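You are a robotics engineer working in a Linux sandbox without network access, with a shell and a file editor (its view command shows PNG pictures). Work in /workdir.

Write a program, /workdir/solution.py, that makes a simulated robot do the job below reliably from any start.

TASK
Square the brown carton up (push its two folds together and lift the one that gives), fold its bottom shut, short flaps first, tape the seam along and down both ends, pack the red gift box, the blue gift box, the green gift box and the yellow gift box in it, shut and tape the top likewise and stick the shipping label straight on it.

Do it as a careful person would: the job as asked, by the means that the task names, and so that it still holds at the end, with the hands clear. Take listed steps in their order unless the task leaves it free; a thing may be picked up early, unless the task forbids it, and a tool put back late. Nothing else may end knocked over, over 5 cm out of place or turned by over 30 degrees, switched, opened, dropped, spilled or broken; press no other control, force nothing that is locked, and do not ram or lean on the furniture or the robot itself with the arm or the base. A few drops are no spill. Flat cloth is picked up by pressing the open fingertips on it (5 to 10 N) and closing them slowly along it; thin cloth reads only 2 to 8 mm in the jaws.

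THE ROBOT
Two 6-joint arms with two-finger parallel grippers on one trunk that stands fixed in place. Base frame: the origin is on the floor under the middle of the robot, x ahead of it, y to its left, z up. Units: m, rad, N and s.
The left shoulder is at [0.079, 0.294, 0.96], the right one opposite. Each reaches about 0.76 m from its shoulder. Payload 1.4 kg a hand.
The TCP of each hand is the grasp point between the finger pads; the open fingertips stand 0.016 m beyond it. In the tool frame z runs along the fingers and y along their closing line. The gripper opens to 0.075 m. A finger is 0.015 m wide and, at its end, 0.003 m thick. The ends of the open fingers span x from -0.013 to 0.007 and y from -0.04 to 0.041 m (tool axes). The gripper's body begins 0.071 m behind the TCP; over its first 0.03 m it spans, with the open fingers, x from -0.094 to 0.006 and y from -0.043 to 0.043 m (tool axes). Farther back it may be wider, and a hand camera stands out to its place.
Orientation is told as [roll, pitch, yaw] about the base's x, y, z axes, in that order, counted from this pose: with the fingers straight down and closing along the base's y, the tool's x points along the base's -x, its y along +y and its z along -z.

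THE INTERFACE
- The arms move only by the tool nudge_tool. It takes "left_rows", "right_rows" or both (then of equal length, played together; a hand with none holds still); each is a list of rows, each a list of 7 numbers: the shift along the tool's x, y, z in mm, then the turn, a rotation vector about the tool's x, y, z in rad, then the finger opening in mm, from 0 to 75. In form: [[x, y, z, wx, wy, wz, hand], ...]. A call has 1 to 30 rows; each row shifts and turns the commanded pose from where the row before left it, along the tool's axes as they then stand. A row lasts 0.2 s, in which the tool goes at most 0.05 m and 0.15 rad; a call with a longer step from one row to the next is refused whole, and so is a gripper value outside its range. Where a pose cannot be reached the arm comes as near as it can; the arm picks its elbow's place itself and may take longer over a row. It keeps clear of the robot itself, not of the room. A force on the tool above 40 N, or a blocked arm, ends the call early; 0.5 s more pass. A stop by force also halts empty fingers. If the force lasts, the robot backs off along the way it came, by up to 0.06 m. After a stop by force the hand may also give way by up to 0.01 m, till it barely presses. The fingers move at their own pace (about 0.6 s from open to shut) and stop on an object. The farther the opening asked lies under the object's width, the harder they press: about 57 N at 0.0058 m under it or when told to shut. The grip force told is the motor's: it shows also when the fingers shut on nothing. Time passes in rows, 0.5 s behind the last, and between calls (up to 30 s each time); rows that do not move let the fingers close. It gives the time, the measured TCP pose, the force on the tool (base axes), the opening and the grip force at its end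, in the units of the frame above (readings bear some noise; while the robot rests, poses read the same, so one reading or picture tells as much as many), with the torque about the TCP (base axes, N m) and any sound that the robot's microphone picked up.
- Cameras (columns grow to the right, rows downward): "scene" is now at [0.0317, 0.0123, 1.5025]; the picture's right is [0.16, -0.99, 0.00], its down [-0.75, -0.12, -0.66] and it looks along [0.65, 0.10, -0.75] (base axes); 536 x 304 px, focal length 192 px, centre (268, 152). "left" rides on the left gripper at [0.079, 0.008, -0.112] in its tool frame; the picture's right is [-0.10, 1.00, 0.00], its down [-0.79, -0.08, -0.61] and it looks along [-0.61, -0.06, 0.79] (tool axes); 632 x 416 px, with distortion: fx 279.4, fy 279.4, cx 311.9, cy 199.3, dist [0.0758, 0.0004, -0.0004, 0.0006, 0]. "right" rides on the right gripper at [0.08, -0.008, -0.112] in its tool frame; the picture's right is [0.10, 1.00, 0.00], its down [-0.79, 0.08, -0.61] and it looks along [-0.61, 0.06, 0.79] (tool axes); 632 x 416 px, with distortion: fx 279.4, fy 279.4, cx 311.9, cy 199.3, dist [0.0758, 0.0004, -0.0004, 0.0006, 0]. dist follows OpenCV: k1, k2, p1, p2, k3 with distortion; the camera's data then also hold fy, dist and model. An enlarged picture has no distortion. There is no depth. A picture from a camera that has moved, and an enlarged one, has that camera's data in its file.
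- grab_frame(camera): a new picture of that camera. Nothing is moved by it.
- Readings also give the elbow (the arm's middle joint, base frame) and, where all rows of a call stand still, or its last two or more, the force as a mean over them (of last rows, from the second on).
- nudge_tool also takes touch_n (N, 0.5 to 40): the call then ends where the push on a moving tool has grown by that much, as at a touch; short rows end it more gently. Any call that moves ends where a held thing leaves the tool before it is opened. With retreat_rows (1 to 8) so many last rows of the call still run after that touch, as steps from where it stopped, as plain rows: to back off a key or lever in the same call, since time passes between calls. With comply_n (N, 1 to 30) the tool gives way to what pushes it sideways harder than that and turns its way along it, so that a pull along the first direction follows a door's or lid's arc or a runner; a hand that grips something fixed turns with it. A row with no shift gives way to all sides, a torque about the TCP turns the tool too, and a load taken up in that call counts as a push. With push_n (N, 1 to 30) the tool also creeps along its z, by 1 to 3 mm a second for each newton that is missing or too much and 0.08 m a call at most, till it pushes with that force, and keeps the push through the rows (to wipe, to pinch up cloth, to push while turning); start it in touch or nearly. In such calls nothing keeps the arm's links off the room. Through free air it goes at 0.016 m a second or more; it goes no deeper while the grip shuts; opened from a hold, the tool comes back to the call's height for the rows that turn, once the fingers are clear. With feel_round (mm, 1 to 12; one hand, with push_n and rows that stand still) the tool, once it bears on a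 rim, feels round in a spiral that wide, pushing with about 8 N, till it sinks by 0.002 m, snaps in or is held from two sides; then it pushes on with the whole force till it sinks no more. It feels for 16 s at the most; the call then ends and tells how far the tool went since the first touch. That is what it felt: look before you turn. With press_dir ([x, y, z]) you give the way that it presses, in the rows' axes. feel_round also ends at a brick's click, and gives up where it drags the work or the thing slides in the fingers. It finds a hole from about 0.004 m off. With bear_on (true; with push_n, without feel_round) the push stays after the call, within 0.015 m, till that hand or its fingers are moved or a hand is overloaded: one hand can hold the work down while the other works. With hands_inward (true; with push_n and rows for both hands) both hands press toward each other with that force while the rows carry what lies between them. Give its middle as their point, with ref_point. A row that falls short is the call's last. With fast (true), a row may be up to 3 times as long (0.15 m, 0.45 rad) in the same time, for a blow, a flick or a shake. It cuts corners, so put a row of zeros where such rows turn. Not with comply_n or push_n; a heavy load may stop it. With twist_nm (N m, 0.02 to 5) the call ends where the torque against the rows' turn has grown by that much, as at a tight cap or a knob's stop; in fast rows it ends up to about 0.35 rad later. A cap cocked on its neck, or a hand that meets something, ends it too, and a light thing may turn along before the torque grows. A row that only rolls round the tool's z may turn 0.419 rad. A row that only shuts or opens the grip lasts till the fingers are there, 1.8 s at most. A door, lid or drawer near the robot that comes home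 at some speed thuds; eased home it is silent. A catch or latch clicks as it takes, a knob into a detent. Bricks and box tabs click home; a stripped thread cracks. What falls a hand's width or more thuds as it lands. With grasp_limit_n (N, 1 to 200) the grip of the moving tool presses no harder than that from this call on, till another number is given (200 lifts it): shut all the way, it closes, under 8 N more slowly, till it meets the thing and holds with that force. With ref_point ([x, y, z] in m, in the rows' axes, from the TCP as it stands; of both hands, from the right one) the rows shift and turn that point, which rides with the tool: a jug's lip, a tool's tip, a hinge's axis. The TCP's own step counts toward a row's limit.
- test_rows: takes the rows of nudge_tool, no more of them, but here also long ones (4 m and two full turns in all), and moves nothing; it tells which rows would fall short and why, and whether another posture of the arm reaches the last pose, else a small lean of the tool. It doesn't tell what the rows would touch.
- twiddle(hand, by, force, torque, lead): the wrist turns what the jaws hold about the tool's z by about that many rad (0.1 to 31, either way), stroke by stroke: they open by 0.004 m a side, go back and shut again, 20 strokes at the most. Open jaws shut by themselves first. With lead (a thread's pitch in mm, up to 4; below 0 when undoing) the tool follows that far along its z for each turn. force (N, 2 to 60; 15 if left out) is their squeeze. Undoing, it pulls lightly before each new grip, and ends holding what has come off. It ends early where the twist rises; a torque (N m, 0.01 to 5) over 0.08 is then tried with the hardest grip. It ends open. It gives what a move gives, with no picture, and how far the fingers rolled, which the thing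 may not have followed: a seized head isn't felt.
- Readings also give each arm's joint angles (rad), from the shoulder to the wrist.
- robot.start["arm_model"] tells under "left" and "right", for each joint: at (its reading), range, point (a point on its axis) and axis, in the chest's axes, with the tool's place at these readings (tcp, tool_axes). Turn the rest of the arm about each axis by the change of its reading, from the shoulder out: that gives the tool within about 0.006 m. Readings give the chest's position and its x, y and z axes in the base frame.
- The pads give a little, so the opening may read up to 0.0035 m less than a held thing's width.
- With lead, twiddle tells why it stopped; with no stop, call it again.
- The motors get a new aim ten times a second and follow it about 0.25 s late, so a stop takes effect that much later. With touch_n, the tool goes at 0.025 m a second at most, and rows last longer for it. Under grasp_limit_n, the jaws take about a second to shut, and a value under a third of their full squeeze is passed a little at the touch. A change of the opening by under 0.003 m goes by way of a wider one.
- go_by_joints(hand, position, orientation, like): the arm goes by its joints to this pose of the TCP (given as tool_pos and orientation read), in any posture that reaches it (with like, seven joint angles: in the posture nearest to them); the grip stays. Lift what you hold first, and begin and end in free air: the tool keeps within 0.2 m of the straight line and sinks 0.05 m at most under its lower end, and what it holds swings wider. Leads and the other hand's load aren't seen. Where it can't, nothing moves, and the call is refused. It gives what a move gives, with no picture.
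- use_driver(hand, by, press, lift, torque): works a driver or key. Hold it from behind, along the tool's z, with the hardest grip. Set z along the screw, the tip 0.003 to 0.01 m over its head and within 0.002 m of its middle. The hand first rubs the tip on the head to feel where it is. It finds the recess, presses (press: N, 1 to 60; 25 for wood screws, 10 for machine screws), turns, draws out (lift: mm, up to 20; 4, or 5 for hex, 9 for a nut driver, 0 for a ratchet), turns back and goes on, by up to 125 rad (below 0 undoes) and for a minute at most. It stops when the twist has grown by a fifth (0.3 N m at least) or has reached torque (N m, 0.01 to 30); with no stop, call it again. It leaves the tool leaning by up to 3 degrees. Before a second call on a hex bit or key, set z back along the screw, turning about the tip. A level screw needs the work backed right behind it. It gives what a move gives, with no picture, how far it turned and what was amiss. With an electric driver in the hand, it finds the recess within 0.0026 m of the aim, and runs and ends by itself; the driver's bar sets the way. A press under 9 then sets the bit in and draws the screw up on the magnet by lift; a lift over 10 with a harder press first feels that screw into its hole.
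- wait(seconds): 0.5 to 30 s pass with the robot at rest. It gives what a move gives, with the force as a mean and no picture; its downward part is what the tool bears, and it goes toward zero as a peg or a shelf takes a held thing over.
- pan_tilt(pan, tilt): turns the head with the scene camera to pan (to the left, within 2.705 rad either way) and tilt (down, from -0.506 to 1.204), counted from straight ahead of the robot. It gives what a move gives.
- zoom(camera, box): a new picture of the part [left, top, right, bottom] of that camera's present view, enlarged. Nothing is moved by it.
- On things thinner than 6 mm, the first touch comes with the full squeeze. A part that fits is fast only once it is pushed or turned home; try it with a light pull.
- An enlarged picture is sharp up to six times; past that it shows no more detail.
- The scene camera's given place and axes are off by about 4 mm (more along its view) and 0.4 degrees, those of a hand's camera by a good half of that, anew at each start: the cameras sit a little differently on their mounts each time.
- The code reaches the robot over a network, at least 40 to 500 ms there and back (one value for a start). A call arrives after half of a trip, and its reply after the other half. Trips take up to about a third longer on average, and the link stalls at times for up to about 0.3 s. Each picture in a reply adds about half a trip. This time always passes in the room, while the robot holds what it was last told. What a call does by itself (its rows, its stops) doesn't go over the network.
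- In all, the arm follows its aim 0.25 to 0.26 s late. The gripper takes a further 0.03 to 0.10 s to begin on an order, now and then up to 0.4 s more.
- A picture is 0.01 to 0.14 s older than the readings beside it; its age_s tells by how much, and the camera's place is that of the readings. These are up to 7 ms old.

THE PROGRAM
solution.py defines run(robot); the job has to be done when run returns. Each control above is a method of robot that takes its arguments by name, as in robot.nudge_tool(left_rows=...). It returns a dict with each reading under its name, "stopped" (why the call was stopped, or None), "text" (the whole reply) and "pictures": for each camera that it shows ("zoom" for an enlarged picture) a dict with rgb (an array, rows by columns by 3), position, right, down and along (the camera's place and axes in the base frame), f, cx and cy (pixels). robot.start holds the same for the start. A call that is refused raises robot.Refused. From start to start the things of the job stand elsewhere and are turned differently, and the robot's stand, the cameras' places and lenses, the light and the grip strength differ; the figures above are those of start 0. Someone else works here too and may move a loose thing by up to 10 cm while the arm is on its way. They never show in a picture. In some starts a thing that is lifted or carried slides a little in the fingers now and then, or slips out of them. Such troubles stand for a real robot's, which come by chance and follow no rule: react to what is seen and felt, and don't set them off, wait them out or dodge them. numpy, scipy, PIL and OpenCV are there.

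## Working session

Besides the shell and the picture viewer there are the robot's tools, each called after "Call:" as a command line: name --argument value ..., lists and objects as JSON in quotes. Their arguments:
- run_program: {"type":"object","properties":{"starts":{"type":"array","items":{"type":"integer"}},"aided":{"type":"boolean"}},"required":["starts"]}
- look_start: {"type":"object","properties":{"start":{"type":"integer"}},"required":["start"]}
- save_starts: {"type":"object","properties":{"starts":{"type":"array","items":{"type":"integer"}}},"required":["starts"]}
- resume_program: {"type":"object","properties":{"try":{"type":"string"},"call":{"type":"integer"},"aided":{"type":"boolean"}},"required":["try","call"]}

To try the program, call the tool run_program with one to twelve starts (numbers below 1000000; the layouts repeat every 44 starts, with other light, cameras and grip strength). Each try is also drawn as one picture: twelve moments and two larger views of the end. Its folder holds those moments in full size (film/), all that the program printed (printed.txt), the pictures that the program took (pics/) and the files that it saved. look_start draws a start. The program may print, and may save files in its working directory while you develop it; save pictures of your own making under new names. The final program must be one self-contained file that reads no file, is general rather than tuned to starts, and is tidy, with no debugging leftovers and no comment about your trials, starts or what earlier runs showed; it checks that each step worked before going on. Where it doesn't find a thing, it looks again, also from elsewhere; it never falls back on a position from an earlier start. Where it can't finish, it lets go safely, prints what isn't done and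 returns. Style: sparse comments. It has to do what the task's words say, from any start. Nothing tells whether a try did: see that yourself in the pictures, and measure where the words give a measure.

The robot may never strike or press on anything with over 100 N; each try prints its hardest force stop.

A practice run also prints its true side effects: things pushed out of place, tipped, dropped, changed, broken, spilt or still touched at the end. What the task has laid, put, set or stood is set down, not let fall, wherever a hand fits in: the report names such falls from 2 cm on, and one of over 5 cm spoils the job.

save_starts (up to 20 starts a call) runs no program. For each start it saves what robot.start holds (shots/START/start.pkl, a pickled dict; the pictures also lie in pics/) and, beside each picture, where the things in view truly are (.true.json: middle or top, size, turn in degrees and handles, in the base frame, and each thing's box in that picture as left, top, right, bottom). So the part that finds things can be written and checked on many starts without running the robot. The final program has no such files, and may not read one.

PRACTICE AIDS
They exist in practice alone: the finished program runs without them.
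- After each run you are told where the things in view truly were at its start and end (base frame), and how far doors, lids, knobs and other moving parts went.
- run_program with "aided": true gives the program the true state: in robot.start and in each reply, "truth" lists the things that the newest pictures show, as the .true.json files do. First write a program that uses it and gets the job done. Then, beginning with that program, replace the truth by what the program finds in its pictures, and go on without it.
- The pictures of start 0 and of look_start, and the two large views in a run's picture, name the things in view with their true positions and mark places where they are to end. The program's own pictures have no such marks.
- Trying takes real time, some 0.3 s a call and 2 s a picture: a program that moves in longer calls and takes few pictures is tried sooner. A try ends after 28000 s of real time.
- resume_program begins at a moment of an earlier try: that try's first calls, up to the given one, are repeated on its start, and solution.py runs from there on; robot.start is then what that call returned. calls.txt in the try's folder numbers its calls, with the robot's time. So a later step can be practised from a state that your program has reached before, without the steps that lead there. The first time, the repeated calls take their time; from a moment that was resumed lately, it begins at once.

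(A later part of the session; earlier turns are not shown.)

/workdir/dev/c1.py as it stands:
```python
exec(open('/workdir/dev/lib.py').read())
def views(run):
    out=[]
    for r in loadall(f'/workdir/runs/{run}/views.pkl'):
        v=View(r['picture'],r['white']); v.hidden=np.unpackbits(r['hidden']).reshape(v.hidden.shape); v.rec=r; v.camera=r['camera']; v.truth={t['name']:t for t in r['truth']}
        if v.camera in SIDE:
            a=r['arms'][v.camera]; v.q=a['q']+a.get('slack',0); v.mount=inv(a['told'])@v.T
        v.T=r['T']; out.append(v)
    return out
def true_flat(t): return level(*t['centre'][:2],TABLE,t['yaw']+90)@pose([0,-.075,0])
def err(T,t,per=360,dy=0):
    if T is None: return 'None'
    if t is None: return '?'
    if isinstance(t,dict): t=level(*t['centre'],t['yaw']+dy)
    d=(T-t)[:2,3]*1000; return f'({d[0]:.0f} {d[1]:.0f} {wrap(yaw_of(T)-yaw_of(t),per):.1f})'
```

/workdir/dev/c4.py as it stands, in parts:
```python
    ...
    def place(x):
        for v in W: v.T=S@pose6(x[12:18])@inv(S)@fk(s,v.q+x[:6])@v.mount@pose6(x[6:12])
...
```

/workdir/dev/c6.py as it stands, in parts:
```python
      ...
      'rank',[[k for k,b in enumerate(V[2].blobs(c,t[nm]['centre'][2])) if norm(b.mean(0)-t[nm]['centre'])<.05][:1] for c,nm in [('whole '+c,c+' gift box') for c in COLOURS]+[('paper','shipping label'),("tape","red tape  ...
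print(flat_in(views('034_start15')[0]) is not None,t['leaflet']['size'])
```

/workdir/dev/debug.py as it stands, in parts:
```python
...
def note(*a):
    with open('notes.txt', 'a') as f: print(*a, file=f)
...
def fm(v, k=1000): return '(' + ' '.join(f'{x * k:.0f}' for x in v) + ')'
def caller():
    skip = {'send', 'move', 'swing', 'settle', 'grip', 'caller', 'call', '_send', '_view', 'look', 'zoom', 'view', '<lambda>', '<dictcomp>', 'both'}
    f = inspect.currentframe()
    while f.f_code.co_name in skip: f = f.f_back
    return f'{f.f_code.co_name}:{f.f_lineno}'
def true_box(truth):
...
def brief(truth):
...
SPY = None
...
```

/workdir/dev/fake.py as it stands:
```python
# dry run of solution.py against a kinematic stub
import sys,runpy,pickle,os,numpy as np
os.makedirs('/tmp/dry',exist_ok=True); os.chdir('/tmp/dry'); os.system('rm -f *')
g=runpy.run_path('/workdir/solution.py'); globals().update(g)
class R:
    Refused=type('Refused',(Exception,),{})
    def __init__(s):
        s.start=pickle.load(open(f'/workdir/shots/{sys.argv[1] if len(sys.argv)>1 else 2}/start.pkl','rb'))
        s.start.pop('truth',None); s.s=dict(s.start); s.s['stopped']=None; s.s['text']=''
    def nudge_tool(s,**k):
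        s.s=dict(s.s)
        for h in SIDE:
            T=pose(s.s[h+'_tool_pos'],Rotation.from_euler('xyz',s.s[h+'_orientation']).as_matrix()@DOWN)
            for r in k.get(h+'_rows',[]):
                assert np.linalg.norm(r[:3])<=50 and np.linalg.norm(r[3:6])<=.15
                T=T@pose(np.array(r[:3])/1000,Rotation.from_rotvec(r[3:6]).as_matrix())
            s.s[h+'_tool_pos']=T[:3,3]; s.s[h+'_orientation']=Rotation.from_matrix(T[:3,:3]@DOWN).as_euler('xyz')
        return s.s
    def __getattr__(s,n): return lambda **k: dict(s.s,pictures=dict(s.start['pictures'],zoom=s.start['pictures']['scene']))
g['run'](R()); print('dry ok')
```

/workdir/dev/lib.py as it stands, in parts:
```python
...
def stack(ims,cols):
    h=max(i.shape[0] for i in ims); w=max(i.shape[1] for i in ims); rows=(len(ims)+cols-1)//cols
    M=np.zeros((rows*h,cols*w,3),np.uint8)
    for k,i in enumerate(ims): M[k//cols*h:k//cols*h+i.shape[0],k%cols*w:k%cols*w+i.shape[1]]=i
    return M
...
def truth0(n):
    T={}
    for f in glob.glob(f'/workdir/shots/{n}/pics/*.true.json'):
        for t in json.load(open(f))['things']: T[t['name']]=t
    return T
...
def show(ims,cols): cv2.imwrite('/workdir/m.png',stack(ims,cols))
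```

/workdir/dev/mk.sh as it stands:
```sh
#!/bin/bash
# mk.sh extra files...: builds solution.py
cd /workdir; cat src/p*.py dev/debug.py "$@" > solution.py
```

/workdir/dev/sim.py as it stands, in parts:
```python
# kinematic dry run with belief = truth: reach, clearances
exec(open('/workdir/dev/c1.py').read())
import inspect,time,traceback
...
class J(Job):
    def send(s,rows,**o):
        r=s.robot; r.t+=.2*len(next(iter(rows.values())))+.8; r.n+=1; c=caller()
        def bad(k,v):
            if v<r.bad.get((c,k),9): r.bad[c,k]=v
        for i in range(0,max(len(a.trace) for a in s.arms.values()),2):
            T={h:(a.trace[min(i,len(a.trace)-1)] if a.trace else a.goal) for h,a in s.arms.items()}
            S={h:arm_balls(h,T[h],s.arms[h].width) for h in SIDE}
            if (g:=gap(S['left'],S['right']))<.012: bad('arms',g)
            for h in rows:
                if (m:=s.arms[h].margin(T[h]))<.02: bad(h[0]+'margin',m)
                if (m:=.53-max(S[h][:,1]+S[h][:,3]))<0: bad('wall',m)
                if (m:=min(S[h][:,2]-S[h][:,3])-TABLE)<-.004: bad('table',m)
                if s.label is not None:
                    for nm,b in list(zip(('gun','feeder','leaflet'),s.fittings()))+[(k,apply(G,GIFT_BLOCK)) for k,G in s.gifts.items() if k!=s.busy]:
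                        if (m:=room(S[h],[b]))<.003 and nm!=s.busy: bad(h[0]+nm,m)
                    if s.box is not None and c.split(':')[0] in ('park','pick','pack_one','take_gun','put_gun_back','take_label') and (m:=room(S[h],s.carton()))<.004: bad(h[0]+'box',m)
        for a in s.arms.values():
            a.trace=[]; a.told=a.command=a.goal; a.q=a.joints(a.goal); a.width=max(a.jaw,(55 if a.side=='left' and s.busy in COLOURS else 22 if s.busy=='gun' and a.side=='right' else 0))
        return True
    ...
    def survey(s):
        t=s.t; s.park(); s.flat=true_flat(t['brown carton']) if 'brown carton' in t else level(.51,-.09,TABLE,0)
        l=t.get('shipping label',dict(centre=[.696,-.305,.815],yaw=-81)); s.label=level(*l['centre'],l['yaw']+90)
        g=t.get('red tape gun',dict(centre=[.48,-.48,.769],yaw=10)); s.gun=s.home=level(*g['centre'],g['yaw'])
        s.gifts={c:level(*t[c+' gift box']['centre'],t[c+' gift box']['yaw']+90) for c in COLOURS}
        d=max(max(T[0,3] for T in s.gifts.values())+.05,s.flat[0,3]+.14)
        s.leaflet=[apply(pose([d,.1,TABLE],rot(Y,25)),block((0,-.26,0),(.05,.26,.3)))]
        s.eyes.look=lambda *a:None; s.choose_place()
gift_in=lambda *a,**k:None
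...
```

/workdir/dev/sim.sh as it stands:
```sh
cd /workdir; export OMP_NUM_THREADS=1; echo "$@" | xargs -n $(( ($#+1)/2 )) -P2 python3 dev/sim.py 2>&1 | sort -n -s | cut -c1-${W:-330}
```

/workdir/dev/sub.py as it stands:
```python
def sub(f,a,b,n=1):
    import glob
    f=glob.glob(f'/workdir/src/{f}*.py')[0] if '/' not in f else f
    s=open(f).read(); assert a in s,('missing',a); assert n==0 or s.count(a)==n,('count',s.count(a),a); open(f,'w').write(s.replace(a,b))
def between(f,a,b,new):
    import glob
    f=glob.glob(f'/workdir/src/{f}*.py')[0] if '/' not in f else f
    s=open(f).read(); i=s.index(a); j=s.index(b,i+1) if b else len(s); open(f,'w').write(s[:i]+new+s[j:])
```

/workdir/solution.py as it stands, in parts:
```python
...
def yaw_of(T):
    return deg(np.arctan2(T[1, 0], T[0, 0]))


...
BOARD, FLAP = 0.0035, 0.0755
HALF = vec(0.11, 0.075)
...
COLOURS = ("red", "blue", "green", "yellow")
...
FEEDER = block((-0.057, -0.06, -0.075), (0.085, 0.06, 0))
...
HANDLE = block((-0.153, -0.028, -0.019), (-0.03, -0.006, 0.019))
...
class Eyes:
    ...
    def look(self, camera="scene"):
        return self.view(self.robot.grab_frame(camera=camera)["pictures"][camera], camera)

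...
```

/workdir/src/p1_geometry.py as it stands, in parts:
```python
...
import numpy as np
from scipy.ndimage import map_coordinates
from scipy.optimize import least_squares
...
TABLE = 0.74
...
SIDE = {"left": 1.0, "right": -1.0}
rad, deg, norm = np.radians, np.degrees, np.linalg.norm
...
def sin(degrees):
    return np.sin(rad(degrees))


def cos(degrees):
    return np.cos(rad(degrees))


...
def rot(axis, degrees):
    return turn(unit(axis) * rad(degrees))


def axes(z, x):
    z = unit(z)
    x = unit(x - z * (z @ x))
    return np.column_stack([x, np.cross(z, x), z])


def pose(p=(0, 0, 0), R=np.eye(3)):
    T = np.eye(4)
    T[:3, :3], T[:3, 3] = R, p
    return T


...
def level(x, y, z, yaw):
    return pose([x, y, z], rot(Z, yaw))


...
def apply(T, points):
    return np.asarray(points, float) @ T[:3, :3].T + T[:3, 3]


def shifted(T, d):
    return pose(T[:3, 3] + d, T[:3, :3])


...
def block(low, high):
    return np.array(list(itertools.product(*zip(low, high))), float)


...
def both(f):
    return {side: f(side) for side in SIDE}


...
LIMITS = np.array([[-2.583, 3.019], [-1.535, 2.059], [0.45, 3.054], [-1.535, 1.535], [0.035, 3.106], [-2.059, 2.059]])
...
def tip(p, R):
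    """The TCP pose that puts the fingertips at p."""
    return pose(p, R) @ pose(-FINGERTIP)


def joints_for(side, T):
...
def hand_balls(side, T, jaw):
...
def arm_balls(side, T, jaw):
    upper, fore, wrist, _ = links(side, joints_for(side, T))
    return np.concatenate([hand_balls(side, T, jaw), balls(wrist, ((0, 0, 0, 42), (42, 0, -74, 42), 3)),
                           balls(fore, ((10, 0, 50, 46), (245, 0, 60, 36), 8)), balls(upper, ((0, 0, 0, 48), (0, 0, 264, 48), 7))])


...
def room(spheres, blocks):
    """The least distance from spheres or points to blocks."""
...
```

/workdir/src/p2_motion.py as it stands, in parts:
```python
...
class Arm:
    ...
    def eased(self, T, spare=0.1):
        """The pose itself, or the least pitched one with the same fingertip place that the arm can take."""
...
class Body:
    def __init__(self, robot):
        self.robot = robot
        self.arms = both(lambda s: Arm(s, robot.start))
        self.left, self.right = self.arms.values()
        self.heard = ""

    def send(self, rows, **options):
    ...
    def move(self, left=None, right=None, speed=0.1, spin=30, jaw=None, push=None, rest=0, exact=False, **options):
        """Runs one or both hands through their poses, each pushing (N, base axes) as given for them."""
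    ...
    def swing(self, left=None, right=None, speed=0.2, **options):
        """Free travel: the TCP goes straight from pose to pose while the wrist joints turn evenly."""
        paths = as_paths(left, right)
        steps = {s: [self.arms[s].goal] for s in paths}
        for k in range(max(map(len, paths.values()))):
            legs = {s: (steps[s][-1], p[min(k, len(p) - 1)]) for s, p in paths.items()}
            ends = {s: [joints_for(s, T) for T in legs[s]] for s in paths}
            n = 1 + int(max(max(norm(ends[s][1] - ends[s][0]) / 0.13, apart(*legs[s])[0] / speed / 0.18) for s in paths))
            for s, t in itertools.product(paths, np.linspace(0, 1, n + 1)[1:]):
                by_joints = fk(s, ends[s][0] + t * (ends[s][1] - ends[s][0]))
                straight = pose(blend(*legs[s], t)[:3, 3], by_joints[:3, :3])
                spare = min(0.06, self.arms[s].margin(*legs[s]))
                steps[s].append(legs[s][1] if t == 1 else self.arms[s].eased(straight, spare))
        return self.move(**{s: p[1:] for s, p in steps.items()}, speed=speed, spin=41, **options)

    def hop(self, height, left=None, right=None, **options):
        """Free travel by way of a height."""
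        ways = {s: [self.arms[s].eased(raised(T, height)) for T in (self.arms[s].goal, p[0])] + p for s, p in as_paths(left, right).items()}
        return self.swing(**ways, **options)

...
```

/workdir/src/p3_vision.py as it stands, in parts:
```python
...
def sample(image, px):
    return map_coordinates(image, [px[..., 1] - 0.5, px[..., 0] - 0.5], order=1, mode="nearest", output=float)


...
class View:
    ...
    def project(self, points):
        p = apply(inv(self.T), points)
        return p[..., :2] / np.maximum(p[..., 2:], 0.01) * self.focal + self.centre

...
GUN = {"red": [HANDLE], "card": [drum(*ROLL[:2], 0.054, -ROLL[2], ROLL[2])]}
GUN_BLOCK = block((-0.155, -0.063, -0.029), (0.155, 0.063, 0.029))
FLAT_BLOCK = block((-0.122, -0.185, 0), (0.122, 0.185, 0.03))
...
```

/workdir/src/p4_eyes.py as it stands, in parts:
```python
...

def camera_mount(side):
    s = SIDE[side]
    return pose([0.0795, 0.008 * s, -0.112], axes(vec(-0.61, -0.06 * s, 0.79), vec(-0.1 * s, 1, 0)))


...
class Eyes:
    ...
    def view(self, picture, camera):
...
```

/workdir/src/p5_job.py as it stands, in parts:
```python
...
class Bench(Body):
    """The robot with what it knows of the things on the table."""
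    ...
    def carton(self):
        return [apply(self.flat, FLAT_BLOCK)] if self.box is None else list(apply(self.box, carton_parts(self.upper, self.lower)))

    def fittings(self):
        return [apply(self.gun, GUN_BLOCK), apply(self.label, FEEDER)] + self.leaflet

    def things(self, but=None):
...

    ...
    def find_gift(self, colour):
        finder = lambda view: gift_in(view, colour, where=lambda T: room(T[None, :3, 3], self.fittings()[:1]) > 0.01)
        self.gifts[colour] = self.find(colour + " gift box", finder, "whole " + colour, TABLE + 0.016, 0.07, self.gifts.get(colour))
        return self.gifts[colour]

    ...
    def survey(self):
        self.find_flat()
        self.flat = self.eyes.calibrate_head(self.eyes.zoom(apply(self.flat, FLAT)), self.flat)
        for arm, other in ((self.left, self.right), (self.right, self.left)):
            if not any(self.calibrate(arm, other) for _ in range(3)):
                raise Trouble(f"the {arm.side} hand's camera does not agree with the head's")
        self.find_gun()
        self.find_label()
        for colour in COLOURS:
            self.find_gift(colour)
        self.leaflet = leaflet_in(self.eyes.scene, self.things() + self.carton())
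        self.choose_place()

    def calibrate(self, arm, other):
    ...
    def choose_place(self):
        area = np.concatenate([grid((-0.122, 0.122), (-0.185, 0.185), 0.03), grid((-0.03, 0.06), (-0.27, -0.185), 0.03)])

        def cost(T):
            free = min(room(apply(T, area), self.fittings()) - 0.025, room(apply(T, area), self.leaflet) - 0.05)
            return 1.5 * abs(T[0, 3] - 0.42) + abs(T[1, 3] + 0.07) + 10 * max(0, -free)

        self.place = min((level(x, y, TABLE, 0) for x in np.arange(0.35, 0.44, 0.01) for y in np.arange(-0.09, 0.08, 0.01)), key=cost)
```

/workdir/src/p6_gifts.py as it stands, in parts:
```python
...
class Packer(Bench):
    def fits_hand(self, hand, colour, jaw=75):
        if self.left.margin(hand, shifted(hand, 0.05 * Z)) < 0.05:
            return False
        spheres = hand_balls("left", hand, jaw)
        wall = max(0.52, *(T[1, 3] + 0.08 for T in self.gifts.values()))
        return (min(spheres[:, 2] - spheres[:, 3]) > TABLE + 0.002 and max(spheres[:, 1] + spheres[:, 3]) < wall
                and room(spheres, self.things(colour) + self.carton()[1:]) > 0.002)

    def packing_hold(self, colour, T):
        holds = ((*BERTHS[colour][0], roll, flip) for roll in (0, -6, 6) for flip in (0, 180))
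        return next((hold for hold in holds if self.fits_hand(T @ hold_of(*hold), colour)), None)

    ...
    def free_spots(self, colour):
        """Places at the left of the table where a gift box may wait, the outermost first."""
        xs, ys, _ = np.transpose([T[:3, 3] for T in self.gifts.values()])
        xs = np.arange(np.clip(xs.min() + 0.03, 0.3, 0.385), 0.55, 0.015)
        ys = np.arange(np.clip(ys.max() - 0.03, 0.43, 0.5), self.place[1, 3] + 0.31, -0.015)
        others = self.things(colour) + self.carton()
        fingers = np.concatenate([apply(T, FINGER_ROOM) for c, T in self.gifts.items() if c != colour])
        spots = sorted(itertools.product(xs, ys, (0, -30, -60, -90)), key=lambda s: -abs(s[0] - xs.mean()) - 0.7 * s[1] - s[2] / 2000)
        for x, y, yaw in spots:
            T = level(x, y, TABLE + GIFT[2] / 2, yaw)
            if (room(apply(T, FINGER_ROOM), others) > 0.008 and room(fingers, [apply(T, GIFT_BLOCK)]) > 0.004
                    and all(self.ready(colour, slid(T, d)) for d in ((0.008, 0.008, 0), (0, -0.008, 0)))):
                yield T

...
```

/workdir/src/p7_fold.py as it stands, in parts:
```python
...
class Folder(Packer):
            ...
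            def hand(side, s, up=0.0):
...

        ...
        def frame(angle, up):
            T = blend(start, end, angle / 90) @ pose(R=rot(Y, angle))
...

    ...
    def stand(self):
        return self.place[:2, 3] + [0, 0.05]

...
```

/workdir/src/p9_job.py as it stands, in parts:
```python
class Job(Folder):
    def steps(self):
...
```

```bash
cd /workdir && cat > dev/c7.py <<'E'
exec(open('/workdir/dev/c1.py').read())
ims=[]
for r in ('034_start1','034_start5','034_start8','034_start11','034_start16','033_start7','033_start13','033_start4'):
    v=views(r)[0]
    xs,ys=np.meshgrid(np.linspace(.9,.05,255),np.linspace(.9,-.4,390),indexing='ij')
    px=v.project(np.stack([xs,ys,xs*0+TABLE],-1)); im=np.stack([sample(v.rgb[...,k],px) for k in (2,1,0)],-1).clip(0,255).astype(np.uint8).copy()
    for x in np.arange(.1,.9,.1):
        for y in np.arange(-.3,.9,.1): cv2.circle(im,(int((.9-y)*300),int((.9-x)*300)),2 if abs(y-.5)<.01 or abs(x-.3)<.01 else 0,(0,0,255),-1)
    cv2.putText(im,r[9:],(3,15),0,.6,(0,255,255),2); ims.append(im)
show(ims,4)
E
OMP_NUM_THREADS=1 python3 dev/c7.py
```

```text
(no output)
```

View /workdir/m.png

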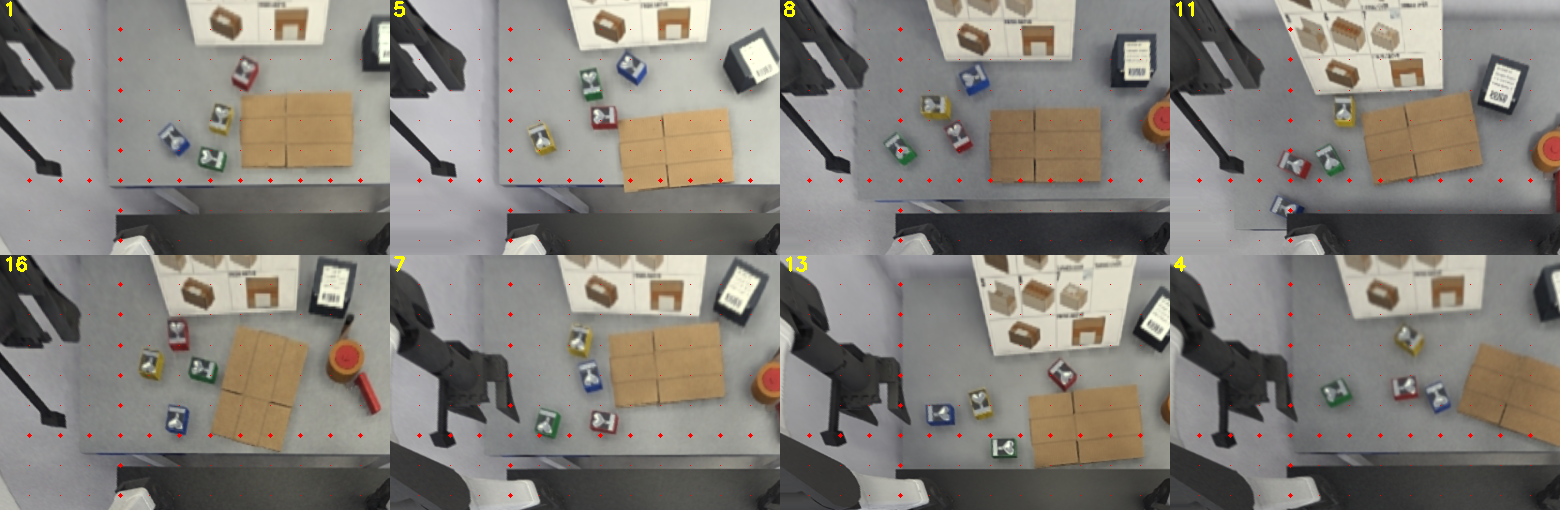

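```bash
cd /workdir && python3 - <<'E'
exec(open('dev/sub.py').read())
sub('p4','def camera_mount','''def table_edges_in(view, things):
    """The x of the table's front edge and the y of its left one: the first long straight steps beyond the things on it."""
    def first_step(xs, ys, axis):
        points = np.stack(np.broadcast_arrays(*np.meshgrid(xs, ys, indexing="ij"), TABLE), -1).swapaxes(0, axis)
        colour = np.stack([sample(view.rgb[..., k], view.project(points)) for k in range(3)], -1)
        change = np.median(colour[4:] - colour[:-4], axis=1)
        sharp = norm(change - median_filter(change, (17, 1)), axis=1)
        return points[2 + np.argmax(sharp >= min(0.6 * sharp.max(), 6)), 0, axis]

    front = first_step(np.arange(things[:, 0].min() - 0.01, 0.15, -0.003), np.linspace(0.15, 0.45, 80), 0)
    return front, first_step(np.linspace(front, 0.55, 80), np.arange(max(0.42, things[:, 1].max()), 0.76, 0.003), 1)


def camera_mount''')
sub('p1','import map_coordinates','import map_coordinates, median_filter')
sub('p5','''        self.choose_place()
''','''        self.front, self.wall = table_edges_in(self.eyes.scene, np.array([T[:3, 3] for T in self.gifts.values()]))
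        self.choose_place()
''')
between('p6','        spheres = hand_balls("left", hand, jaw)','    def packing_hold','''        spheres = arm_balls("left", hand, jaw)
        return (min(spheres[:, 2] - spheres[:, 3]) > TABLE + 0.002 and max(spheres[:, 1] + spheres[:, 3]) < self.wall
                and room(spheres, self.things(colour) + self.carton()[1:]) > 0.002)

''')
between('p6','        xs, ys, _ = np.transpose','        others =','''        xs = np.arange(max(0.28, self.front + 0.06), 0.55, 0.015)
        ys = np.arange(min(0.52, self.wall - 0.075), self.place[1, 3] + 0.31, -0.015)
''')
sub('dev/sim.py',"s.eyes.look=lambda","s.front=d-.44; s.wall=float(np.clip(max(max(T[1,3] for T in s.gifts.values())+.12,s.gun[1,3]+.95),.49,.64)); s.eyes.look=lambda")
sub('dev/sim.py',"m:=.53-max","m:=getattr(s,'wall',.5)-max")
sub('dev/sim.py',"s.flat[0,3]+.14)","s.flat[0,3]+.14,s.label[0,3]-.03)")
E
cat > dev/c8.py <<'E'
exec(open('/workdir/dev/c1.py').read())
for r in sorted(glob.glob('/workdir/runs/03[34]*')):
    v=views(r.split('/')[-1])[0]; n=int(r.split('start')[1]); t=truth0(n)
    print(n,np.round(table_edges_in(v,np.array([t[c+' gift box']['centre'] for c in COLOURS])),3),end=' ')
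def margin(s,T):
    q=joints_for(s,T); return min(np.min(q-LIMITS[:,0]),np.min(LIMITS[:,1]-q))
print()
for half,yaw0,zs in ((.116,0,(.8185,.9,.879)),(.081,25,(.861,.925,.87)),(.081,0,(.853,.88,.7875))):
  for x0,x1 in ((.36,.36),(.39,.39),(.42,.42),(.42,.38)):
    res=[]
    for beta,d0,tw in itertools.product((20,25,30,35,40,45),range(20,91,10),(-40,-20,0,20,40)):
        m=9;low=9
        for y,(a,z,x),s in itertools.product((-.02,.09),zip((0,45,90),zs,(x0,(x0+x1)/2,x1)),SIDE):
            d=rot(Y,-d0)@-Z; T=level(x,y,z,yaw0*(1-a/90))@pose(R=rot(Y,a))@tip(SIDE[s]*half*Y,axes(sin(beta)*d-cos(beta)*SIDE[s]*Y,d))
            m=min(m,margin(s,T))
        if tw==0: res.append((round(m,2),beta,d0))
    print(half,yaw0,x0,x1,[tuple(map(float,r)) for r in sorted(res)[::-1][:4]])
E
OMP_NUM_THREADS=1 python3 dev/c8.py
```

```text
0 [0.346 0.486] 11 [0.182 0.531] 13 [0.192 0.486] 16 [0.245 0.489] 17 [0.243 0.483] 2 [0.192 0.508] 4 [0.249 0.483] 7 [0.239 0.498] 1 [0.293 0.534] 11 [0.182 0.681] 15 [0.285 0.537] 16 [0.245 0.63 ] 3 [0.35  0.531] 5 [0.292 0.531] 6 [0.343 0.54 ] 8 [0.24 0.65] 
0.116 0 0.36 0.36 [(-0.15, 40.0, 50.0), (-0.15, 35.0, 50.0), (-0.16, 45.0, 50.0), (-0.16, 30.0, 50.0)]
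0.116 0 0.39 0.39 [(-0.05, 45.0, 60.0), (-0.05, 40.0, 60.0), (-0.06, 35.0, 60.0), (-0.07, 30.0, 60.0)]
0.116 0 0.42 0.42 [(-0.15, 40.0, 60.0), (-0.15, 35.0, 60.0), (-0.16, 45.0, 60.0), (-0.16, 30.0, 60.0)]
0.116 0 0.42 0.38 [(-0.02, 45.0, 60.0), (-0.02, 40.0, 60.0), (-0.03, 35.0, 60.0), (-0.04, 30.0, 60.0)]
0.081 25 0.36 0.36 [(-0.06, 45.0, 50.0), (-0.1, 40.0, 50.0), (-0.12, 45.0, 60.0), (-0.14, 35.0, 50.0)]
0.081 25 0.39 0.39 [(-0.03, 45.0, 60.0), (-0.07, 40.0, 60.0), (-0.13, 35.0, 50.0), (-0.14, 30.0, 50.0)]
0.081 25 0.42 0.42 [(-0.03, 40.0, 60.0), (-0.03, 35.0, 60.0), (-0.05, 45.0, 60.0), (-0.15, 30.0, 60.0)]
0.081 25 0.42 0.38 [(0.07, 45.0, 60.0), (0.03, 40.0, 60.0), (-0.03, 35.0, 60.0), (-0.09, 35.0, 50.0)]
0.081 0 0.36 0.36 [(0.19, 25.0, 50.0), (0.17, 30.0, 50.0), (0.17, 20.0, 50.0), (0.14, 35.0, 50.0)]
0.081 0 0.39 0.39 [(0.16, 35.0, 60.0), (0.14, 30.0, 60.0), (0.12, 40.0, 60.0), (0.1, 45.0, 60.0)]
0.081 0 0.42 0.42 [(0.21, 35.0, 60.0), (0.21, 30.0, 60.0), (0.2, 40.0, 60.0), (0.2, 25.0, 60.0)]
0.081 0 0.42 0.38 [(0.28, 35.0, 60.0), (0.25, 40.0, 60.0), (0.24, 30.0, 60.0), (0.22, 45.0, 60.0)]
```

```bash
cd /workdir && python3 - <<'E'
exec(open('dev/sub.py').read())
between('p7','        def hands(frames, out=0.003):','        self.box = frame(90, 0)','''        def hand(side, style, angle, up=0.0, out=0.003):
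            (lean, swing), s = style, SIDE[side]
            d = rot(Y, -swing - max(0, angle - sweep)) @ -Z
            return frame(angle, up) @ tip(s * (HALF[axis] + BOARD + out) * Y, axes(sin(lean) * d - cos(lean) * s * Y, d))

        def hands(angles, **where):
            return both(lambda s: [hand(s, styles[s][1], a, **where) for a in angles])

        def carry(angles, up, force, **options):
            self.move(**hands(angles, up=up), push=both(lambda s: [-force * SIDE[s] * frame(a, 0)[:3, 1] for a in angles]), **options)

        # Where the wrists cannot turn all the way, the carton turns the rest between the fingertips as it is set down.
        for sweep in (90, 84, 78, 72, 66):
            styles = both(lambda s: max((self.arms[s].margin(*(hand(s, style, a) for a in (0, 30, 60, sweep, 90))), style)
                                        for style in itertools.product((35, 42), range(35, 76, 5))))
            if min(styles.values())[0] > 0.08:
                break
        clear = lambda angle, up: both(lambda s: [self.arms[s].eased(T, 0.06) for u in up for T in hands([angle], up=u, out=0.04)[s]])
        self.swing(**clear(0, (0.13, 0) if self.left.goal[2, 3] > 1 else (0,)), jaw=55)
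        self.move(**hands([0]), speed=0.04)
        carry([0], 0, 12, rest=2)
        carry(np.linspace(0, sweep, 10), 0.018, 12, speed=0.08, spin=22)
        carry([sweep], 0, 8, speed=0.03)
        carry([90], -0.004, 4, speed=0.03, rest=2)
        self.move(**hands([90]), rest=1)
        self.move(**clear(90, (0,)), speed=0.05)
''')
E
dev/sim.sh $(seq 0 19)
```

```text
0 [ 0.42 -0.07] rg [] 246s 84c cpu2  fold_long_flap:170/arms8
1 [ 0.42 -0.07] gyr [] 277s 95c cpu2  fold_long_flap:170/arms8
2 [ 0.42 -0.  ] bgr [] 273s 91c cpu2  fold_long_flap:170/arms8
3 [ 0.42 -0.07] YYGGGbg [] 321s 104c cpu3  fold_long_flap:170/arms8
4 [ 0.42 -0.07] ryb [] 289s 97c cpu2  park:30/wall-2 fold_long_flap:170/arms8
5 [ 0.42 -0.06] grBb [] 296s 101c cpu2  fold_long_flap:170/arms8
6 [ 0.42 -0.07] brYy [] 297s 101c cpu2  park:30/wall-48 fold_long_flap:170/arms8
7 [0.42 0.01] ybr [] 279s 95c cpu2  fold_long_flap:170/arms8
8 [ 0.42 -0.01] rb [] 242s 80c cpu2  fold_long_flap:170/arms8
9 [ 0.42 -0.07] yrGg [] 291s 101c cpu2  fold_long_flap:170/arms8
10 [ 0.42 -0.07] yr [] 251s 84c cpu2  park:30/wall-79 fold_long_flap:170/arms8
11 [0.35 0.01] y [] 222s 71c cpu2  roll:104/lmargin-20 fold_long_flap:170/arms8
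12 [ 0.42 -0.07] yg [] 256s 84c cpu2  park:30/wall-70 fold_long_flap:170/arms8
13 [ 0.42 -0.07] ygr [] 280s 93c cpu2  fold_long_flap:170/arms8
14 [ 0.42 -0.07] ry [] 247s 82c cpu2  fold_long_flap:170/arms8
15 [ 0.42 -0.07] yrGg [] 291s 97c cpu2  fold_long_flap:170/arms8
16 [0.35 0.07] ybrg [] 203s 77c cpu2 roll: the left hand cannot reach its work ['turn_bottom_up:120', 'roll:104', 'swing:146'] park:30/wall-91 raise_fold:44/rgun2 raise_fold:45/rgun2
17 [ 0.42 -0.07] gbry [] 314s 110c cpu2  park:30/wall-17 fold_long_flap:170/arms8
18 [ 0.42 -0.07] byGg [] 293s 101c cpu2  park:30/wall-33 fold_long_flap:170/arms8
19 [ 0.42 -0.07]  [] 191s 58c cpu1  fold_long_flap:170/arms8
```

```bash
cd /workdir && python3 - <<'E'
exec(open('dev/sub.py').read())
sub('p2','''        self.heard = ""
''','''        self.heard, self.wall = "", 0.48
''')
sub('p2','''                steps[s].append(legs[s][1] if t == 1 else self.arms[s].eased(straight, spare))
''','''                steps[s].append(legs[s][1] if t == 1 else self.arms[s].eased(self.off_wall(s, straight), spare))
''')
sub('p2','''    def hop(self''','''    def off_wall(self, side, T):
        return shifted(T, min(0, self.wall - 0.012 - max(hand_balls(side, T, 75) @ [0, 1, 0, 1])) * Y)

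    def hop(self''')
sub('p3','GUN_BLOCK = block((-0.155, -0.063, -0.029), (0.155, 0.063, 0.029))','GUN_BLOCKS = np.array([HANDLE, block((-0.03, -0.046, -0.029), (0.091, 0.063, 0.029)), block((0.09, -0.063, -0.029), (0.155, -0.02, 0.029))])')
sub('p5','[apply(self.gun, GUN_BLOCK), apply(self.label, FEEDER)] + self.leaflet','[*apply(self.gun, GUN_BLOCKS), apply(self.label, FEEDER), *self.leaflet]')
sub('p5','self.fittings()[:1]','apply(self.gun, GUN_BLOCKS)')
sub('p5','np.arange(0.35, 0.44, 0.01) for y in np.arange(-0.09, 0.08, 0.01)','np.arange(0.37, 0.44, 0.01) for y in np.arange(-0.09, 0.1, 0.01)')
sub('dev/sim.py',"('gun','feeder','leaflet')","('gun','gun','gun','feeder','leaflet')")
sub('p7','(0.13, 0) if','(0.09, 0) if')
sub('p7','return self.place[:2, 3] + [0, 0.05]','return np.minimum(self.place[:2, 3] + [0, 0.05], [1, 0.04])')
E
dev/sim.sh 4 6 10 11 12 16 17 18
```

```text
4 [ 0.42 -0.07] ryb [] 289s 97c cpu2  park:30/wall-22 fold_long_flap:170/arms8
6 [ 0.42 -0.07] brYy [] 297s 101c cpu2  park:30/wall-68 fold_long_flap:170/arms8
10 [ 0.42 -0.07] yr [] 251s 84c cpu2  park:30/wall-99 fold_long_flap:170/arms8
11 [0.37 0.08] gy [] 130s 46c cpu1 roll: the left hand cannot reach its work ['turn_bottom_up:120', 'roll:104', 'swing:146'] 
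12 [ 0.42 -0.07] yg [] 257s 84c cpu2  park:30/wall-90 fold_long_flap:170/arms8
16 [0.39 0.09] ybrg [] 204s 77c cpu2 roll: the left hand cannot reach its work ['turn_bottom_up:120', 'roll:104', 'swing:146'] park:30/wall-111 raise_fold:44/rgun2 raise_fold:45/rgun2 overbend:55/lmargin-6
17 [ 0.42 -0.07] gbry [] 314s 110c cpu2  park:30/wall-37 fold_long_flap:170/arms8
18 [ 0.42 -0.07] byGg [] 294s 101c cpu2  park:30/wall-53 fold_long_flap:170/arms8
```

```bash
cd /workdir && python3 - <<'E'
exec(open('dev/sub.py').read())
between('p7','        # Where the wrists','        clear = lambda','''        def ease(side, style):
            poses = [hand(side, style, a) for a in (30, 60, sweep)] + [hand(side, style, a, out=o) for a in (0, 90) for o in (0, 0.03)]
            return min(0.2, self.arms[side].margin(*poses)) - (style[0] - 35) / 400, style

        # Where the wrists cannot turn all the way, the carton turns the rest between the fingertips as it is set down.
        for sweep in (90, 84, 78, 72, 66):
            styles = both(lambda s: max(ease(s, style) for style in itertools.product((35, 42, 50, 58), range(30, 76, 5))))
            if min(styles.values())[0] > 0.05:
                break
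''')
E
dev/sim.sh 7 11 16 17; cat > dev/x3.py <<'E'
def after(job): job.eyes.look('left')
_fb=Bench.find_box
def fb(s,*a,**k):
    ok=_fb(s,*a,**k); T=true_box(SPY.last.get('truth',[]))
    note('   box',ok,fm(s.box[:3,3]),f'{yaw_of(s.box):.0f} c{s.corner:.0f}',fm(s.seen_flaps,1) if ok else '','|',brief(SPY.last.get('truth',[]))); return ok
Bench.find_box=fb
_f=Bench.find
def ff(s,name,*a,**k):
    T=_f(s,name,*a,**k)
    if isinstance(T,np.ndarray): note('   found',name,fm(T[:3,3]),f'{yaw_of(T):.0f}')
    return T
Bench.find=ff
E
cat dev/x3.py >> dev/debug.py; sed -i "s/skip = {'send',/skip = {'hop', 'carry', 'lift', 'send',/" dev/debug.py; dev/mk.sh; python3 -m pyflakes solution.py 2>/dev/null | head; OMP_NUM_THREADS=1 python3 dev/fake.py 2; tail -3 /tmp/dry/notes.txt
```

```text
7 [0.42 0.01] ybr [] 279s 95c cpu2  fold_long_flap:173/arms8
11 [0.37 0.08] gy [] 250s 84c cpu2  fold_long_flap:173/arms8
16 [0.39 0.09] ybrg [] 324s 115c cpu3  park:30/wall-111 raise_fold:44/rgun2 raise_fold:45/rgun2 overbend:55/lmargin-6 fold_long_flap:173/arms8
17 [ 0.42 -0.07] gbry [] 314s 110c cpu2  park:30/wall-37 fold_long_flap:173/arms8
FAILED survey the red gift box is not to be seen
dry ok
   found tape gun (379 -377 769) 10
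   found label (573 -267 815) 1
FAILED survey Trouble('the red gift box is not to be seen') 
```

Call:
run_program --starts '[1,3,13,16]' --aided true

```text
start 1: the program ran to its end; ended at 479 s after 232 calls; force stops 1, the hardest at 40 N; side effects: parcel back bottom is still touched; parcel front bottom is still touched; picture: runs/035_start1/film.png
truly, at the start (base frame, m): brown carton middle [0.46, -0.015, 0.742], turned -90.0 degrees; red gift box middle [0.641, 0.076, 0.756], turned -118.0 degrees; brown carton inside top [0.42, -0.015, 0.818], turned -90.0 degrees; blue gift box middle [0.428, 0.309, 0.756], turned 133.0 degrees; green gift box middle [0.363, 0.186, 0.756], turned -14.0 degrees; yellow gift box middle [0.493, 0.156, 0.756], turned -106.0 degrees; shipping label middle [0.68, -0.37, 0.815], turned -90.0 degrees; brown carton back bottom flap middle [0.376, -0.165, 0.751], turned to 0.0 degrees (shut 90.0, open 0.0); brown carton front bottom flap middle [0.376, -0.015, 0.742], turned to 0.0 degrees (shut 90.0, open 0.0); brown carton left bottom flap middle [0.38, 0.02, 0.748], turned to 0.0 degrees (shut 90.0, open 0.0); brown carton back wall middle [0.46, -0.165, 0.751], turned to 178.0 degrees (shut 90.0, open 0.0); brown carton left wall middle [0.46, 0.02, 0.748], turned to 2.0 degrees (shut 90.0, open 0.0); brown carton back top flap middle [0.544, -0.165, 0.751], turned to 0.0 degrees (shut 90.0, open 0.0); brown carton front top flap middle [0.544, -0.015, 0.742], turned to 0.0 degrees (shut 90.0, open 0.0); brown carton left top flap middle [0.54, 0.02, 0.748], turned to 0.0 degrees (shut 90.0, open 0.0)
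truly, at the end (base frame, m): brown carton middle [0.383, 0.056, 0.861], turned -156.0 degrees; red gift box middle [0.552, 0.451, 0.756], turned -92.0 degrees; blue gift box middle [0.428, 0.309, 0.756], turned 133.0 degrees; yellow gift box middle [0.55, 0.336, 0.756], turned -150.0 degrees; shipping label middle [0.68, -0.37, 0.815], turned -90.0 degrees; brown carton right bottom flap middle [0.349, -0.042, 0.903], turned to 90.0 degrees (shut 90.0, open 0.0); brown carton right wall middle [0.315, -0.059, 0.861], turned to 91.6 degrees (shut 90.0, open 0.0); brown carton front bottom flap middle [0.399, 0.021, 0.907], turned to 90.3 degrees (shut 90.0, open 0.0); brown carton back bottom flap middle [0.434, -0.047, 0.907], turned to 89.8 degrees (shut 90.0, open 0.0); brown carton back wall middle [0.45, -0.082, 0.861], turned to 88.4 degrees (shut 90.0, open 0.0); brown carton right top flap middle [0.315, -0.059, 0.781], turned to -0.0 degrees (shut 90.0, open 0.0); brown carton left bottom flap middle [0.484, 0.016, 0.903], turned to 90.0 degrees (shut 90.0, open 0.0); brown carton front top flap middle [0.384, 0.055, 0.778], turned to 2.3 degrees (shut 90.0, open 0.0); brown carton left wall middle [0.519, 0.033, 0.861], turned to 91.6 degrees (shut 90.0, open 0.0)
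truly, parts that move: brown carton back bottom flap turns from 90 (shut) to 0 (open) degrees: 0 at the start, 0 to 90.3 on the way, 89.8 at the end; brown carton front bottom flap turns from 90 (shut) to 0 (open) degrees: 0 at the start, -5.6 to 90.3 on the way, 90.3 at the end; brown carton left bottom flap turns from 90 (shut) to 0 (open) degrees: 0 at the start, 0 to 134 on the way, 90 at the end; brown carton back wall turns from 90 (shut) to 0 (open) degrees: 178 at the start, 45 to 178 on the way, 88.4 at the end; brown carton left wall turns from 90 (shut) to 0 (open) degrees: 2 at the start, 2 to 135 on the way, 91.6 at the end; brown carton back top flap turns from 90 (shut) to 0 (open) degrees: 0 at the start, -3.5 to 1.8 on the way, -0.2 at the end; brown carton front top flap turns from 90 (shut) to 0 (open) degrees: 0 at the start, -0.4 to 2.5 on the way, 2.3 at the end; brown carton left top flap turns from 90 (shut) to 0 (open) degrees: 0 at the start, 0 to 0 on the way, 0 at the end

start 3: the program ran to its end; ended at 526 s after 209 calls; force stops 6, the hardest at 40 N; side effects: none; picture: runs/035_start3/film.png
truly, at the start (base frame, m): red gift box middle [0.39, 0.347, 0.756], turned -70.0 degrees; brown carton inside top [0.47, -0.015, 0.818], turned -90.0 degrees; blue gift box middle [0.49, 0.346, 0.756], turned -169.0 degrees; green gift box middle [0.702, 0.083, 0.756], turned 136.0 degrees; yellow gift box middle [0.57, 0.179, 0.756], turned -36.0 degrees; shipping label middle [0.73, -0.37, 0.815], turned -90.0 degrees; brown carton left bottom flap middle [0.43, 0.02, 0.748], turned to 0.0 degrees (shut 90.0, open 0.0); brown carton back bottom flap middle [0.426, -0.165, 0.751], turned to 0.0 degrees (shut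 90.0, open 0.0); brown carton front bottom flap middle [0.426, -0.015, 0.742], turned to 0.0 degrees (shut 90.0, open 0.0); brown carton right bottom flap middle [0.43, -0.2, 0.744], turned to -0.0 degrees (shut 90.0, open 0.0); brown carton left wall middle [0.51, 0.02, 0.748], turned to 2.0 degrees (shut 90.0, open 0.0); brown carton back wall middle [0.51, -0.165, 0.751], turned to 178.0 degrees (shut 90.0, open 0.0); brown carton left top flap middle [0.59, 0.02, 0.748], turned to 0.0 degrees (shut 90.0, open 0.0); brown carton front top flap middle [0.594, -0.015, 0.742], turned to 0.0 degrees (shut 90.0, open 0.0); brown carton back top flap middle [0.594, -0.165, 0.751], turned to 0.0 degrees (shut 90.0, open 0.0)
truly, at the end (base frame, m): brown carton middle [0.437, 0.006, 0.742], turned -90.0 degrees; red gift box middle [0.39, 0.347, 0.756], turned -70.0 degrees; brown carton inside top [0.397, 0.006, 0.818], turned -90.0 degrees; blue gift box middle [0.471, 0.373, 0.756], turned -155.0 degrees; green gift box middle [0.719, 0.091, 0.756], turned 137.0 degrees; yellow gift box middle [0.392, 0.453, 0.756], turned -90.0 degrees; shipping label middle [0.73, -0.37, 0.815], turned -90.0 degrees; brown carton left wall middle [0.437, 0.041, 0.748], turned to 2.0 degrees (shut 90.0, open 0.0); brown carton back wall middle [0.436, -0.144, 0.751], turned to 178.0 degrees (shut 90.0, open 0.0); brown carton left bottom flap middle [0.357, 0.042, 0.748], turned to 0.0 degrees (shut 90.0, open 0.0); brown carton front bottom flap middle [0.353, 0.006, 0.742], turned to 0.1 degrees (shut 90.0, open 0.0); brown carton back bottom flap middle [0.352, -0.143, 0.751], turned to 0.0 degrees (shut 90.0, open 0.0); brown carton left top flap middle [0.517, 0.041, 0.748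], turned to 0.0 degrees (shut 90.0, open 0.0); brown carton back top flap middle [0.52, -0.144, 0.751], turned to 0.0 degrees (shut 90.0, open 0.0); brown carton front top flap middle [0.521, 0.006, 0.742], turned to 0.1 degrees (shut 90.0, open 0.0); red tape gun middle [0.534, -0.481, 0.769], turned 10.0 degrees
truly, parts that move: brown carton left bottom flap turns from 90 (shut) to 0 (open) degrees: 0 at the start, 0 to 0 on the way, 0 at the end; brown carton back bottom flap turns from 90 (shut) to 0 (open) degrees: 0 at the start, 0 to 0 on the way, 0 at the end; brown carton front bottom flap turns from 90 (shut) to 0 (open) degrees: 0 at the start, 0 to 0.1 on the way, 0.1 at the end; brown carton right bottom flap turns from 90 (shut) to 0 (open) degrees: -0 at the start, -0 to 0.1 on the way, 0.1 at the end; brown carton left wall turns from 90 (shut) to 0 (open) degrees: 2 at the start, 2 to 2 on the way, 2 at the end; brown carton back wall turns from 90 (shut) to 0 (open) degrees: 178 at the start, 178 to 178 on the way, 178 at the end; brown carton left top flap turns from 90 (shut) to 0 (open) degrees: 0 at the start, 0 to 0 on the way, 0 at the end; brown carton front top flap turns from 90 (shut) to 0 (open) degrees: 0 at the start, 0 to 0.1 on the way, 0.1 at the end
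FAILED square the flat carton does not slide to the work place

start 13: the program ran to its end; ended at 362 s after 173 calls; force stops 0; side effects: none; picture: runs/035_start13/film.png
truly, at the start (base frame, m): brown carton middle [0.322, -0.05, 0.742], turned -84.0 degrees; red gift box middle [0.496, -0.046, 0.756], turned 135.0 degrees; brown carton inside top [0.282, -0.054, 0.818], turned -84.0 degrees; blue gift box middle [0.364, 0.355, 0.756], turned -178.0 degrees; green gift box middle [0.253, 0.146, 0.756], turned -178.0 degrees; yellow gift box middle [0.399, 0.221, 0.756], turned -74.0 degrees; shipping label middle [0.633, -0.345, 0.815], turned -125.0 degrees; brown carton left wall middle [0.318, -0.015, 0.748], turned to 2.0 degrees (shut 90.0, open 0.0); brown carton back wall middle [0.337, -0.199, 0.751], turned to 178.0 degrees (shut 90.0, open 0.0); brown carton front bottom flap middle [0.238, -0.058, 0.742], turned to 0.0 degrees (shut 90.0, open 0.0); brown carton left bottom flap middle [0.239, -0.023, 0.748], turned to 0.0 degrees (shut 90.0, open 0.0); brown carton back bottom flap middle [0.253, -0.207, 0.751], turned to 0.0 degrees (shut 90.0, open 0.0); brown carton front top flap middle [0.405, -0.042, 0.742], turned to 0.0 degrees (shut 90.0, open 0.0); brown carton left top flap middle [0.398, -0.007, 0.748], turned to 0.0 degrees (shut 90.0, open 0.0); brown carton back top flap middle [0.42, -0.191, 0.751], turned to 0.0 degrees (shut 90.0, open 0.0); leaflet middle [0.681, -0.019, 0.873], turned -85.0 degrees
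truly, at the end (base frame, m): brown carton middle [0.313, -0.049, 0.742], turned -81.0 degrees; red gift box middle [0.545, 0.317, 0.756], turned -178.0 degrees; brown carton inside top [0.274, -0.055, 0.818], turned -81.0 degrees; blue gift box middle [0.364, 0.355, 0.756], turned -178.0 degrees; green gift box middle [0.282, 0.274, 0.756], turned -91.0 degrees; shipping label middle [0.633, -0.345, 0.815], turned -125.0 degrees; brown carton back top flap middle [0.42, -0.183, 0.751], turned to 0.0 degrees (shut 90.0, open 0.0); brown carton left top flap middle [0.386, -0.001, 0.748], turned to 0.0 degrees (shut 90.0, open 0.0); brown carton back wall middle [0.338, -0.197, 0.751], turned to 178.0 degrees (shut 90.0, open 0.0); brown carton front top flap middle [0.396, -0.035, 0.742], turned to 0.0 degrees (shut 90.0, open 0.0); brown carton left wall middle [0.307, -0.014, 0.748], turned to 2.0 degrees (shut 90.0, open 0.0); brown carton back bottom flap middle [0.255, -0.21, 0.751], turned to 0.0 degrees (shut 90.0, open 0.0); brown carton left bottom flap middle [0.229, -0.027, 0.748], turned to 0.0 degrees (shut 90.0, open 0.0); brown carton front bottom flap middle [0.23, -0.063, 0.742], turned to 0.0 degrees (shut 90.0, open 0.0); leaflet middle [0.681, -0.019, 0.873], turned -85.0 degrees; red tape gun middle [0.357, -0.455, 0.769], turned 28.0 degrees
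truly, parts that move: brown carton left wall turns from 90 (shut) to 0 (open) degrees: 2 at the start, 2 to 2 on the way, 2 at the end; brown carton back wall turns from 90 (shut) to 0 (open) degrees: 178 at the start, 178 to 178 on the way, 178 at the end; brown carton front bottom flap turns from 90 (shut) to 0 (open) degrees: 0 at the start, 0 to 0 on the way, 0 at the end; brown carton left bottom flap turns from 90 (shut) to 0 (open) degrees: 0 at the start, 0 to 0 on the way, 0 at the end; brown carton back bottom flap turns from 90 (shut) to 0 (open) degrees: 0 at the start, 0 to 0 on the way, 0 at the end; brown carton front top flap turns from 90 (shut) to 0 (open) degrees: 0 at the start, 0 to 0 on the way, 0 at the end; brown carton left top flap turns from 90 (shut) to 0 (open) degrees: 0 at the start, 0 to 0 on the way, 0 at the end; brown carton back top flap turns from 90 (shut) to 0 (open) degrees: 0 at the start, 0 to 0 on the way, 0 at the end
FAILED square the flat carton does not slide to the work place

start 16: the program ran to its end; ended at 369 s after 187 calls; force stops 0; side effects: none; picture: runs/035_start16/film.png
truly, at the start (base frame, m): brown carton middle [0.374, 0.057, 0.742], turned -14.0 degrees; red gift box middle [0.616, 0.304, 0.756], turned -86.0 degrees; brown carton inside top [0.364, 0.019, 0.818], turned -14.0 degrees; blue gift box middle [0.339, 0.305, 0.756], turned 81.0 degrees; green gift box middle [0.501, 0.222, 0.756], turned -14.0 degrees; yellow gift box middle [0.52, 0.392, 0.756], turned 78.0 degrees; shipping label middle [0.717, -0.185, 0.815], turned -100.0 degrees; brown carton left bottom flap middle [0.32, -0.011, 0.748], turned to 0.0 degrees (shut 90.0, open 0.0); brown carton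 front bottom flap middle [0.353, -0.024, 0.742], turned to 0.0 degrees (shut 90.0, open 0.0); brown carton left wall middle [0.34, 0.066, 0.748], turned to 2.0 degrees (shut 90.0, open 0.0); brown carton left top flap middle [0.36, 0.144, 0.748], turned to 0.0 degrees (shut 90.0, open 0.0); brown carton front top flap middle [0.395, 0.139, 0.742], turned to 0.0 degrees (shut 90.0, open 0.0); brown carton back bottom flap middle [0.499, -0.061, 0.751], turned to 0.0 degrees (shut 90.0, open 0.0); brown carton back wall middle [0.519, 0.02, 0.751], turned to 178.0 degrees (shut 90.0, open 0.0); brown carton back top flap middle [0.54, 0.101, 0.751], turned to 0.0 degrees (shut 90.0, open 0.0); red tape gun middle [0.493, -0.259, 0.769], turned 25.0 degrees
truly, at the end (base frame, m): red gift box middle [0.306, 0.41, 0.756], turned -91.0 degrees; brown carton inside top [0.376, 0.164, 0.818], turned -93.0 degrees; blue gift box middle [0.527, 0.52, 0.756], turned 89.0 degrees; green gift box middle [0.391, 0.516, 0.756], turned -90.0 degrees; yellow gift box middle [0.303, 0.516, 0.756], turned 90.0 degrees; shipping label middle [0.717, -0.185, 0.815], turned -100.0 degrees; brown carton back wall middle [0.409, 0.013, 0.751], turned to 178.0 degrees (shut 90.0, open 0.0); brown carton left wall middle [0.417, 0.198, 0.748], turned to 2.0 degrees (shut 90.0, open 0.0); brown carton left bottom flap middle [0.337, 0.201, 0.748], turned to 0.0 degrees (shut 90.0, open 0.0); brown carton front bottom flap middle [0.332, 0.166, 0.742], turned to 0.2 degrees (shut 90.0, open 0.0); brown carton back bottom flap middle [0.325, 0.016, 0.751], turned to 0.3 degrees (shut 90.0, open 0.0); brown carton back top flap middle [0.493, 0.009, 0.751], turned to 0.0 degrees (shut 90.0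, open 0.0); brown carton left top flap middle [0.497, 0.194, 0.748], turned to 0.1 degrees (shut 90.0, open 0.0); brown carton front top flap middle [0.499, 0.159, 0.742], turned to 0.1 degrees (shut 90.0, open 0.0); red tape gun middle [0.493, -0.259, 0.769], turned 25.0 degrees; label feeder middle [0.743, -0.19, 0.777], turned -100.0 degrees
truly, parts that move: brown carton left bottom flap turns from 90 (shut) to 0 (open) degrees: 0 at the start, 0 to 0 on the way, 0 at the end; brown carton front bottom flap turns from 90 (shut) to 0 (open) degrees: 0 at the start, 0 to 0.2 on the way, 0.2 at the end; brown carton left wall turns from 90 (shut) to 0 (open) degrees: 2 at the start, 2 to 2 on the way, 2 at the end; brown carton left top flap turns from 90 (shut) to 0 (open) degrees: 0 at the start, 0 to 0.4 on the way, 0.1 at the end; brown carton front top flap turns from 90 (shut) to 0 (open) degrees: 0 at the start, 0 to 0.1 on the way, 0.1 at the end; brown carton back bottom flap turns from 90 (shut) to 0 (open) degrees: 0 at the start, 0 to 0.6 on the way, 0.3 at the end; brown carton back wall turns from 90 (shut) to 0 (open) degrees: 178 at the start, 178 to 178 on the way, 178 at the end; brown carton back top flap turns from 90 (shut) to 0 (open) degrees: 0 at the start, 0 to 0 on the way, 0 at the end
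FAILED square the flat carton does not slide to the work place
```

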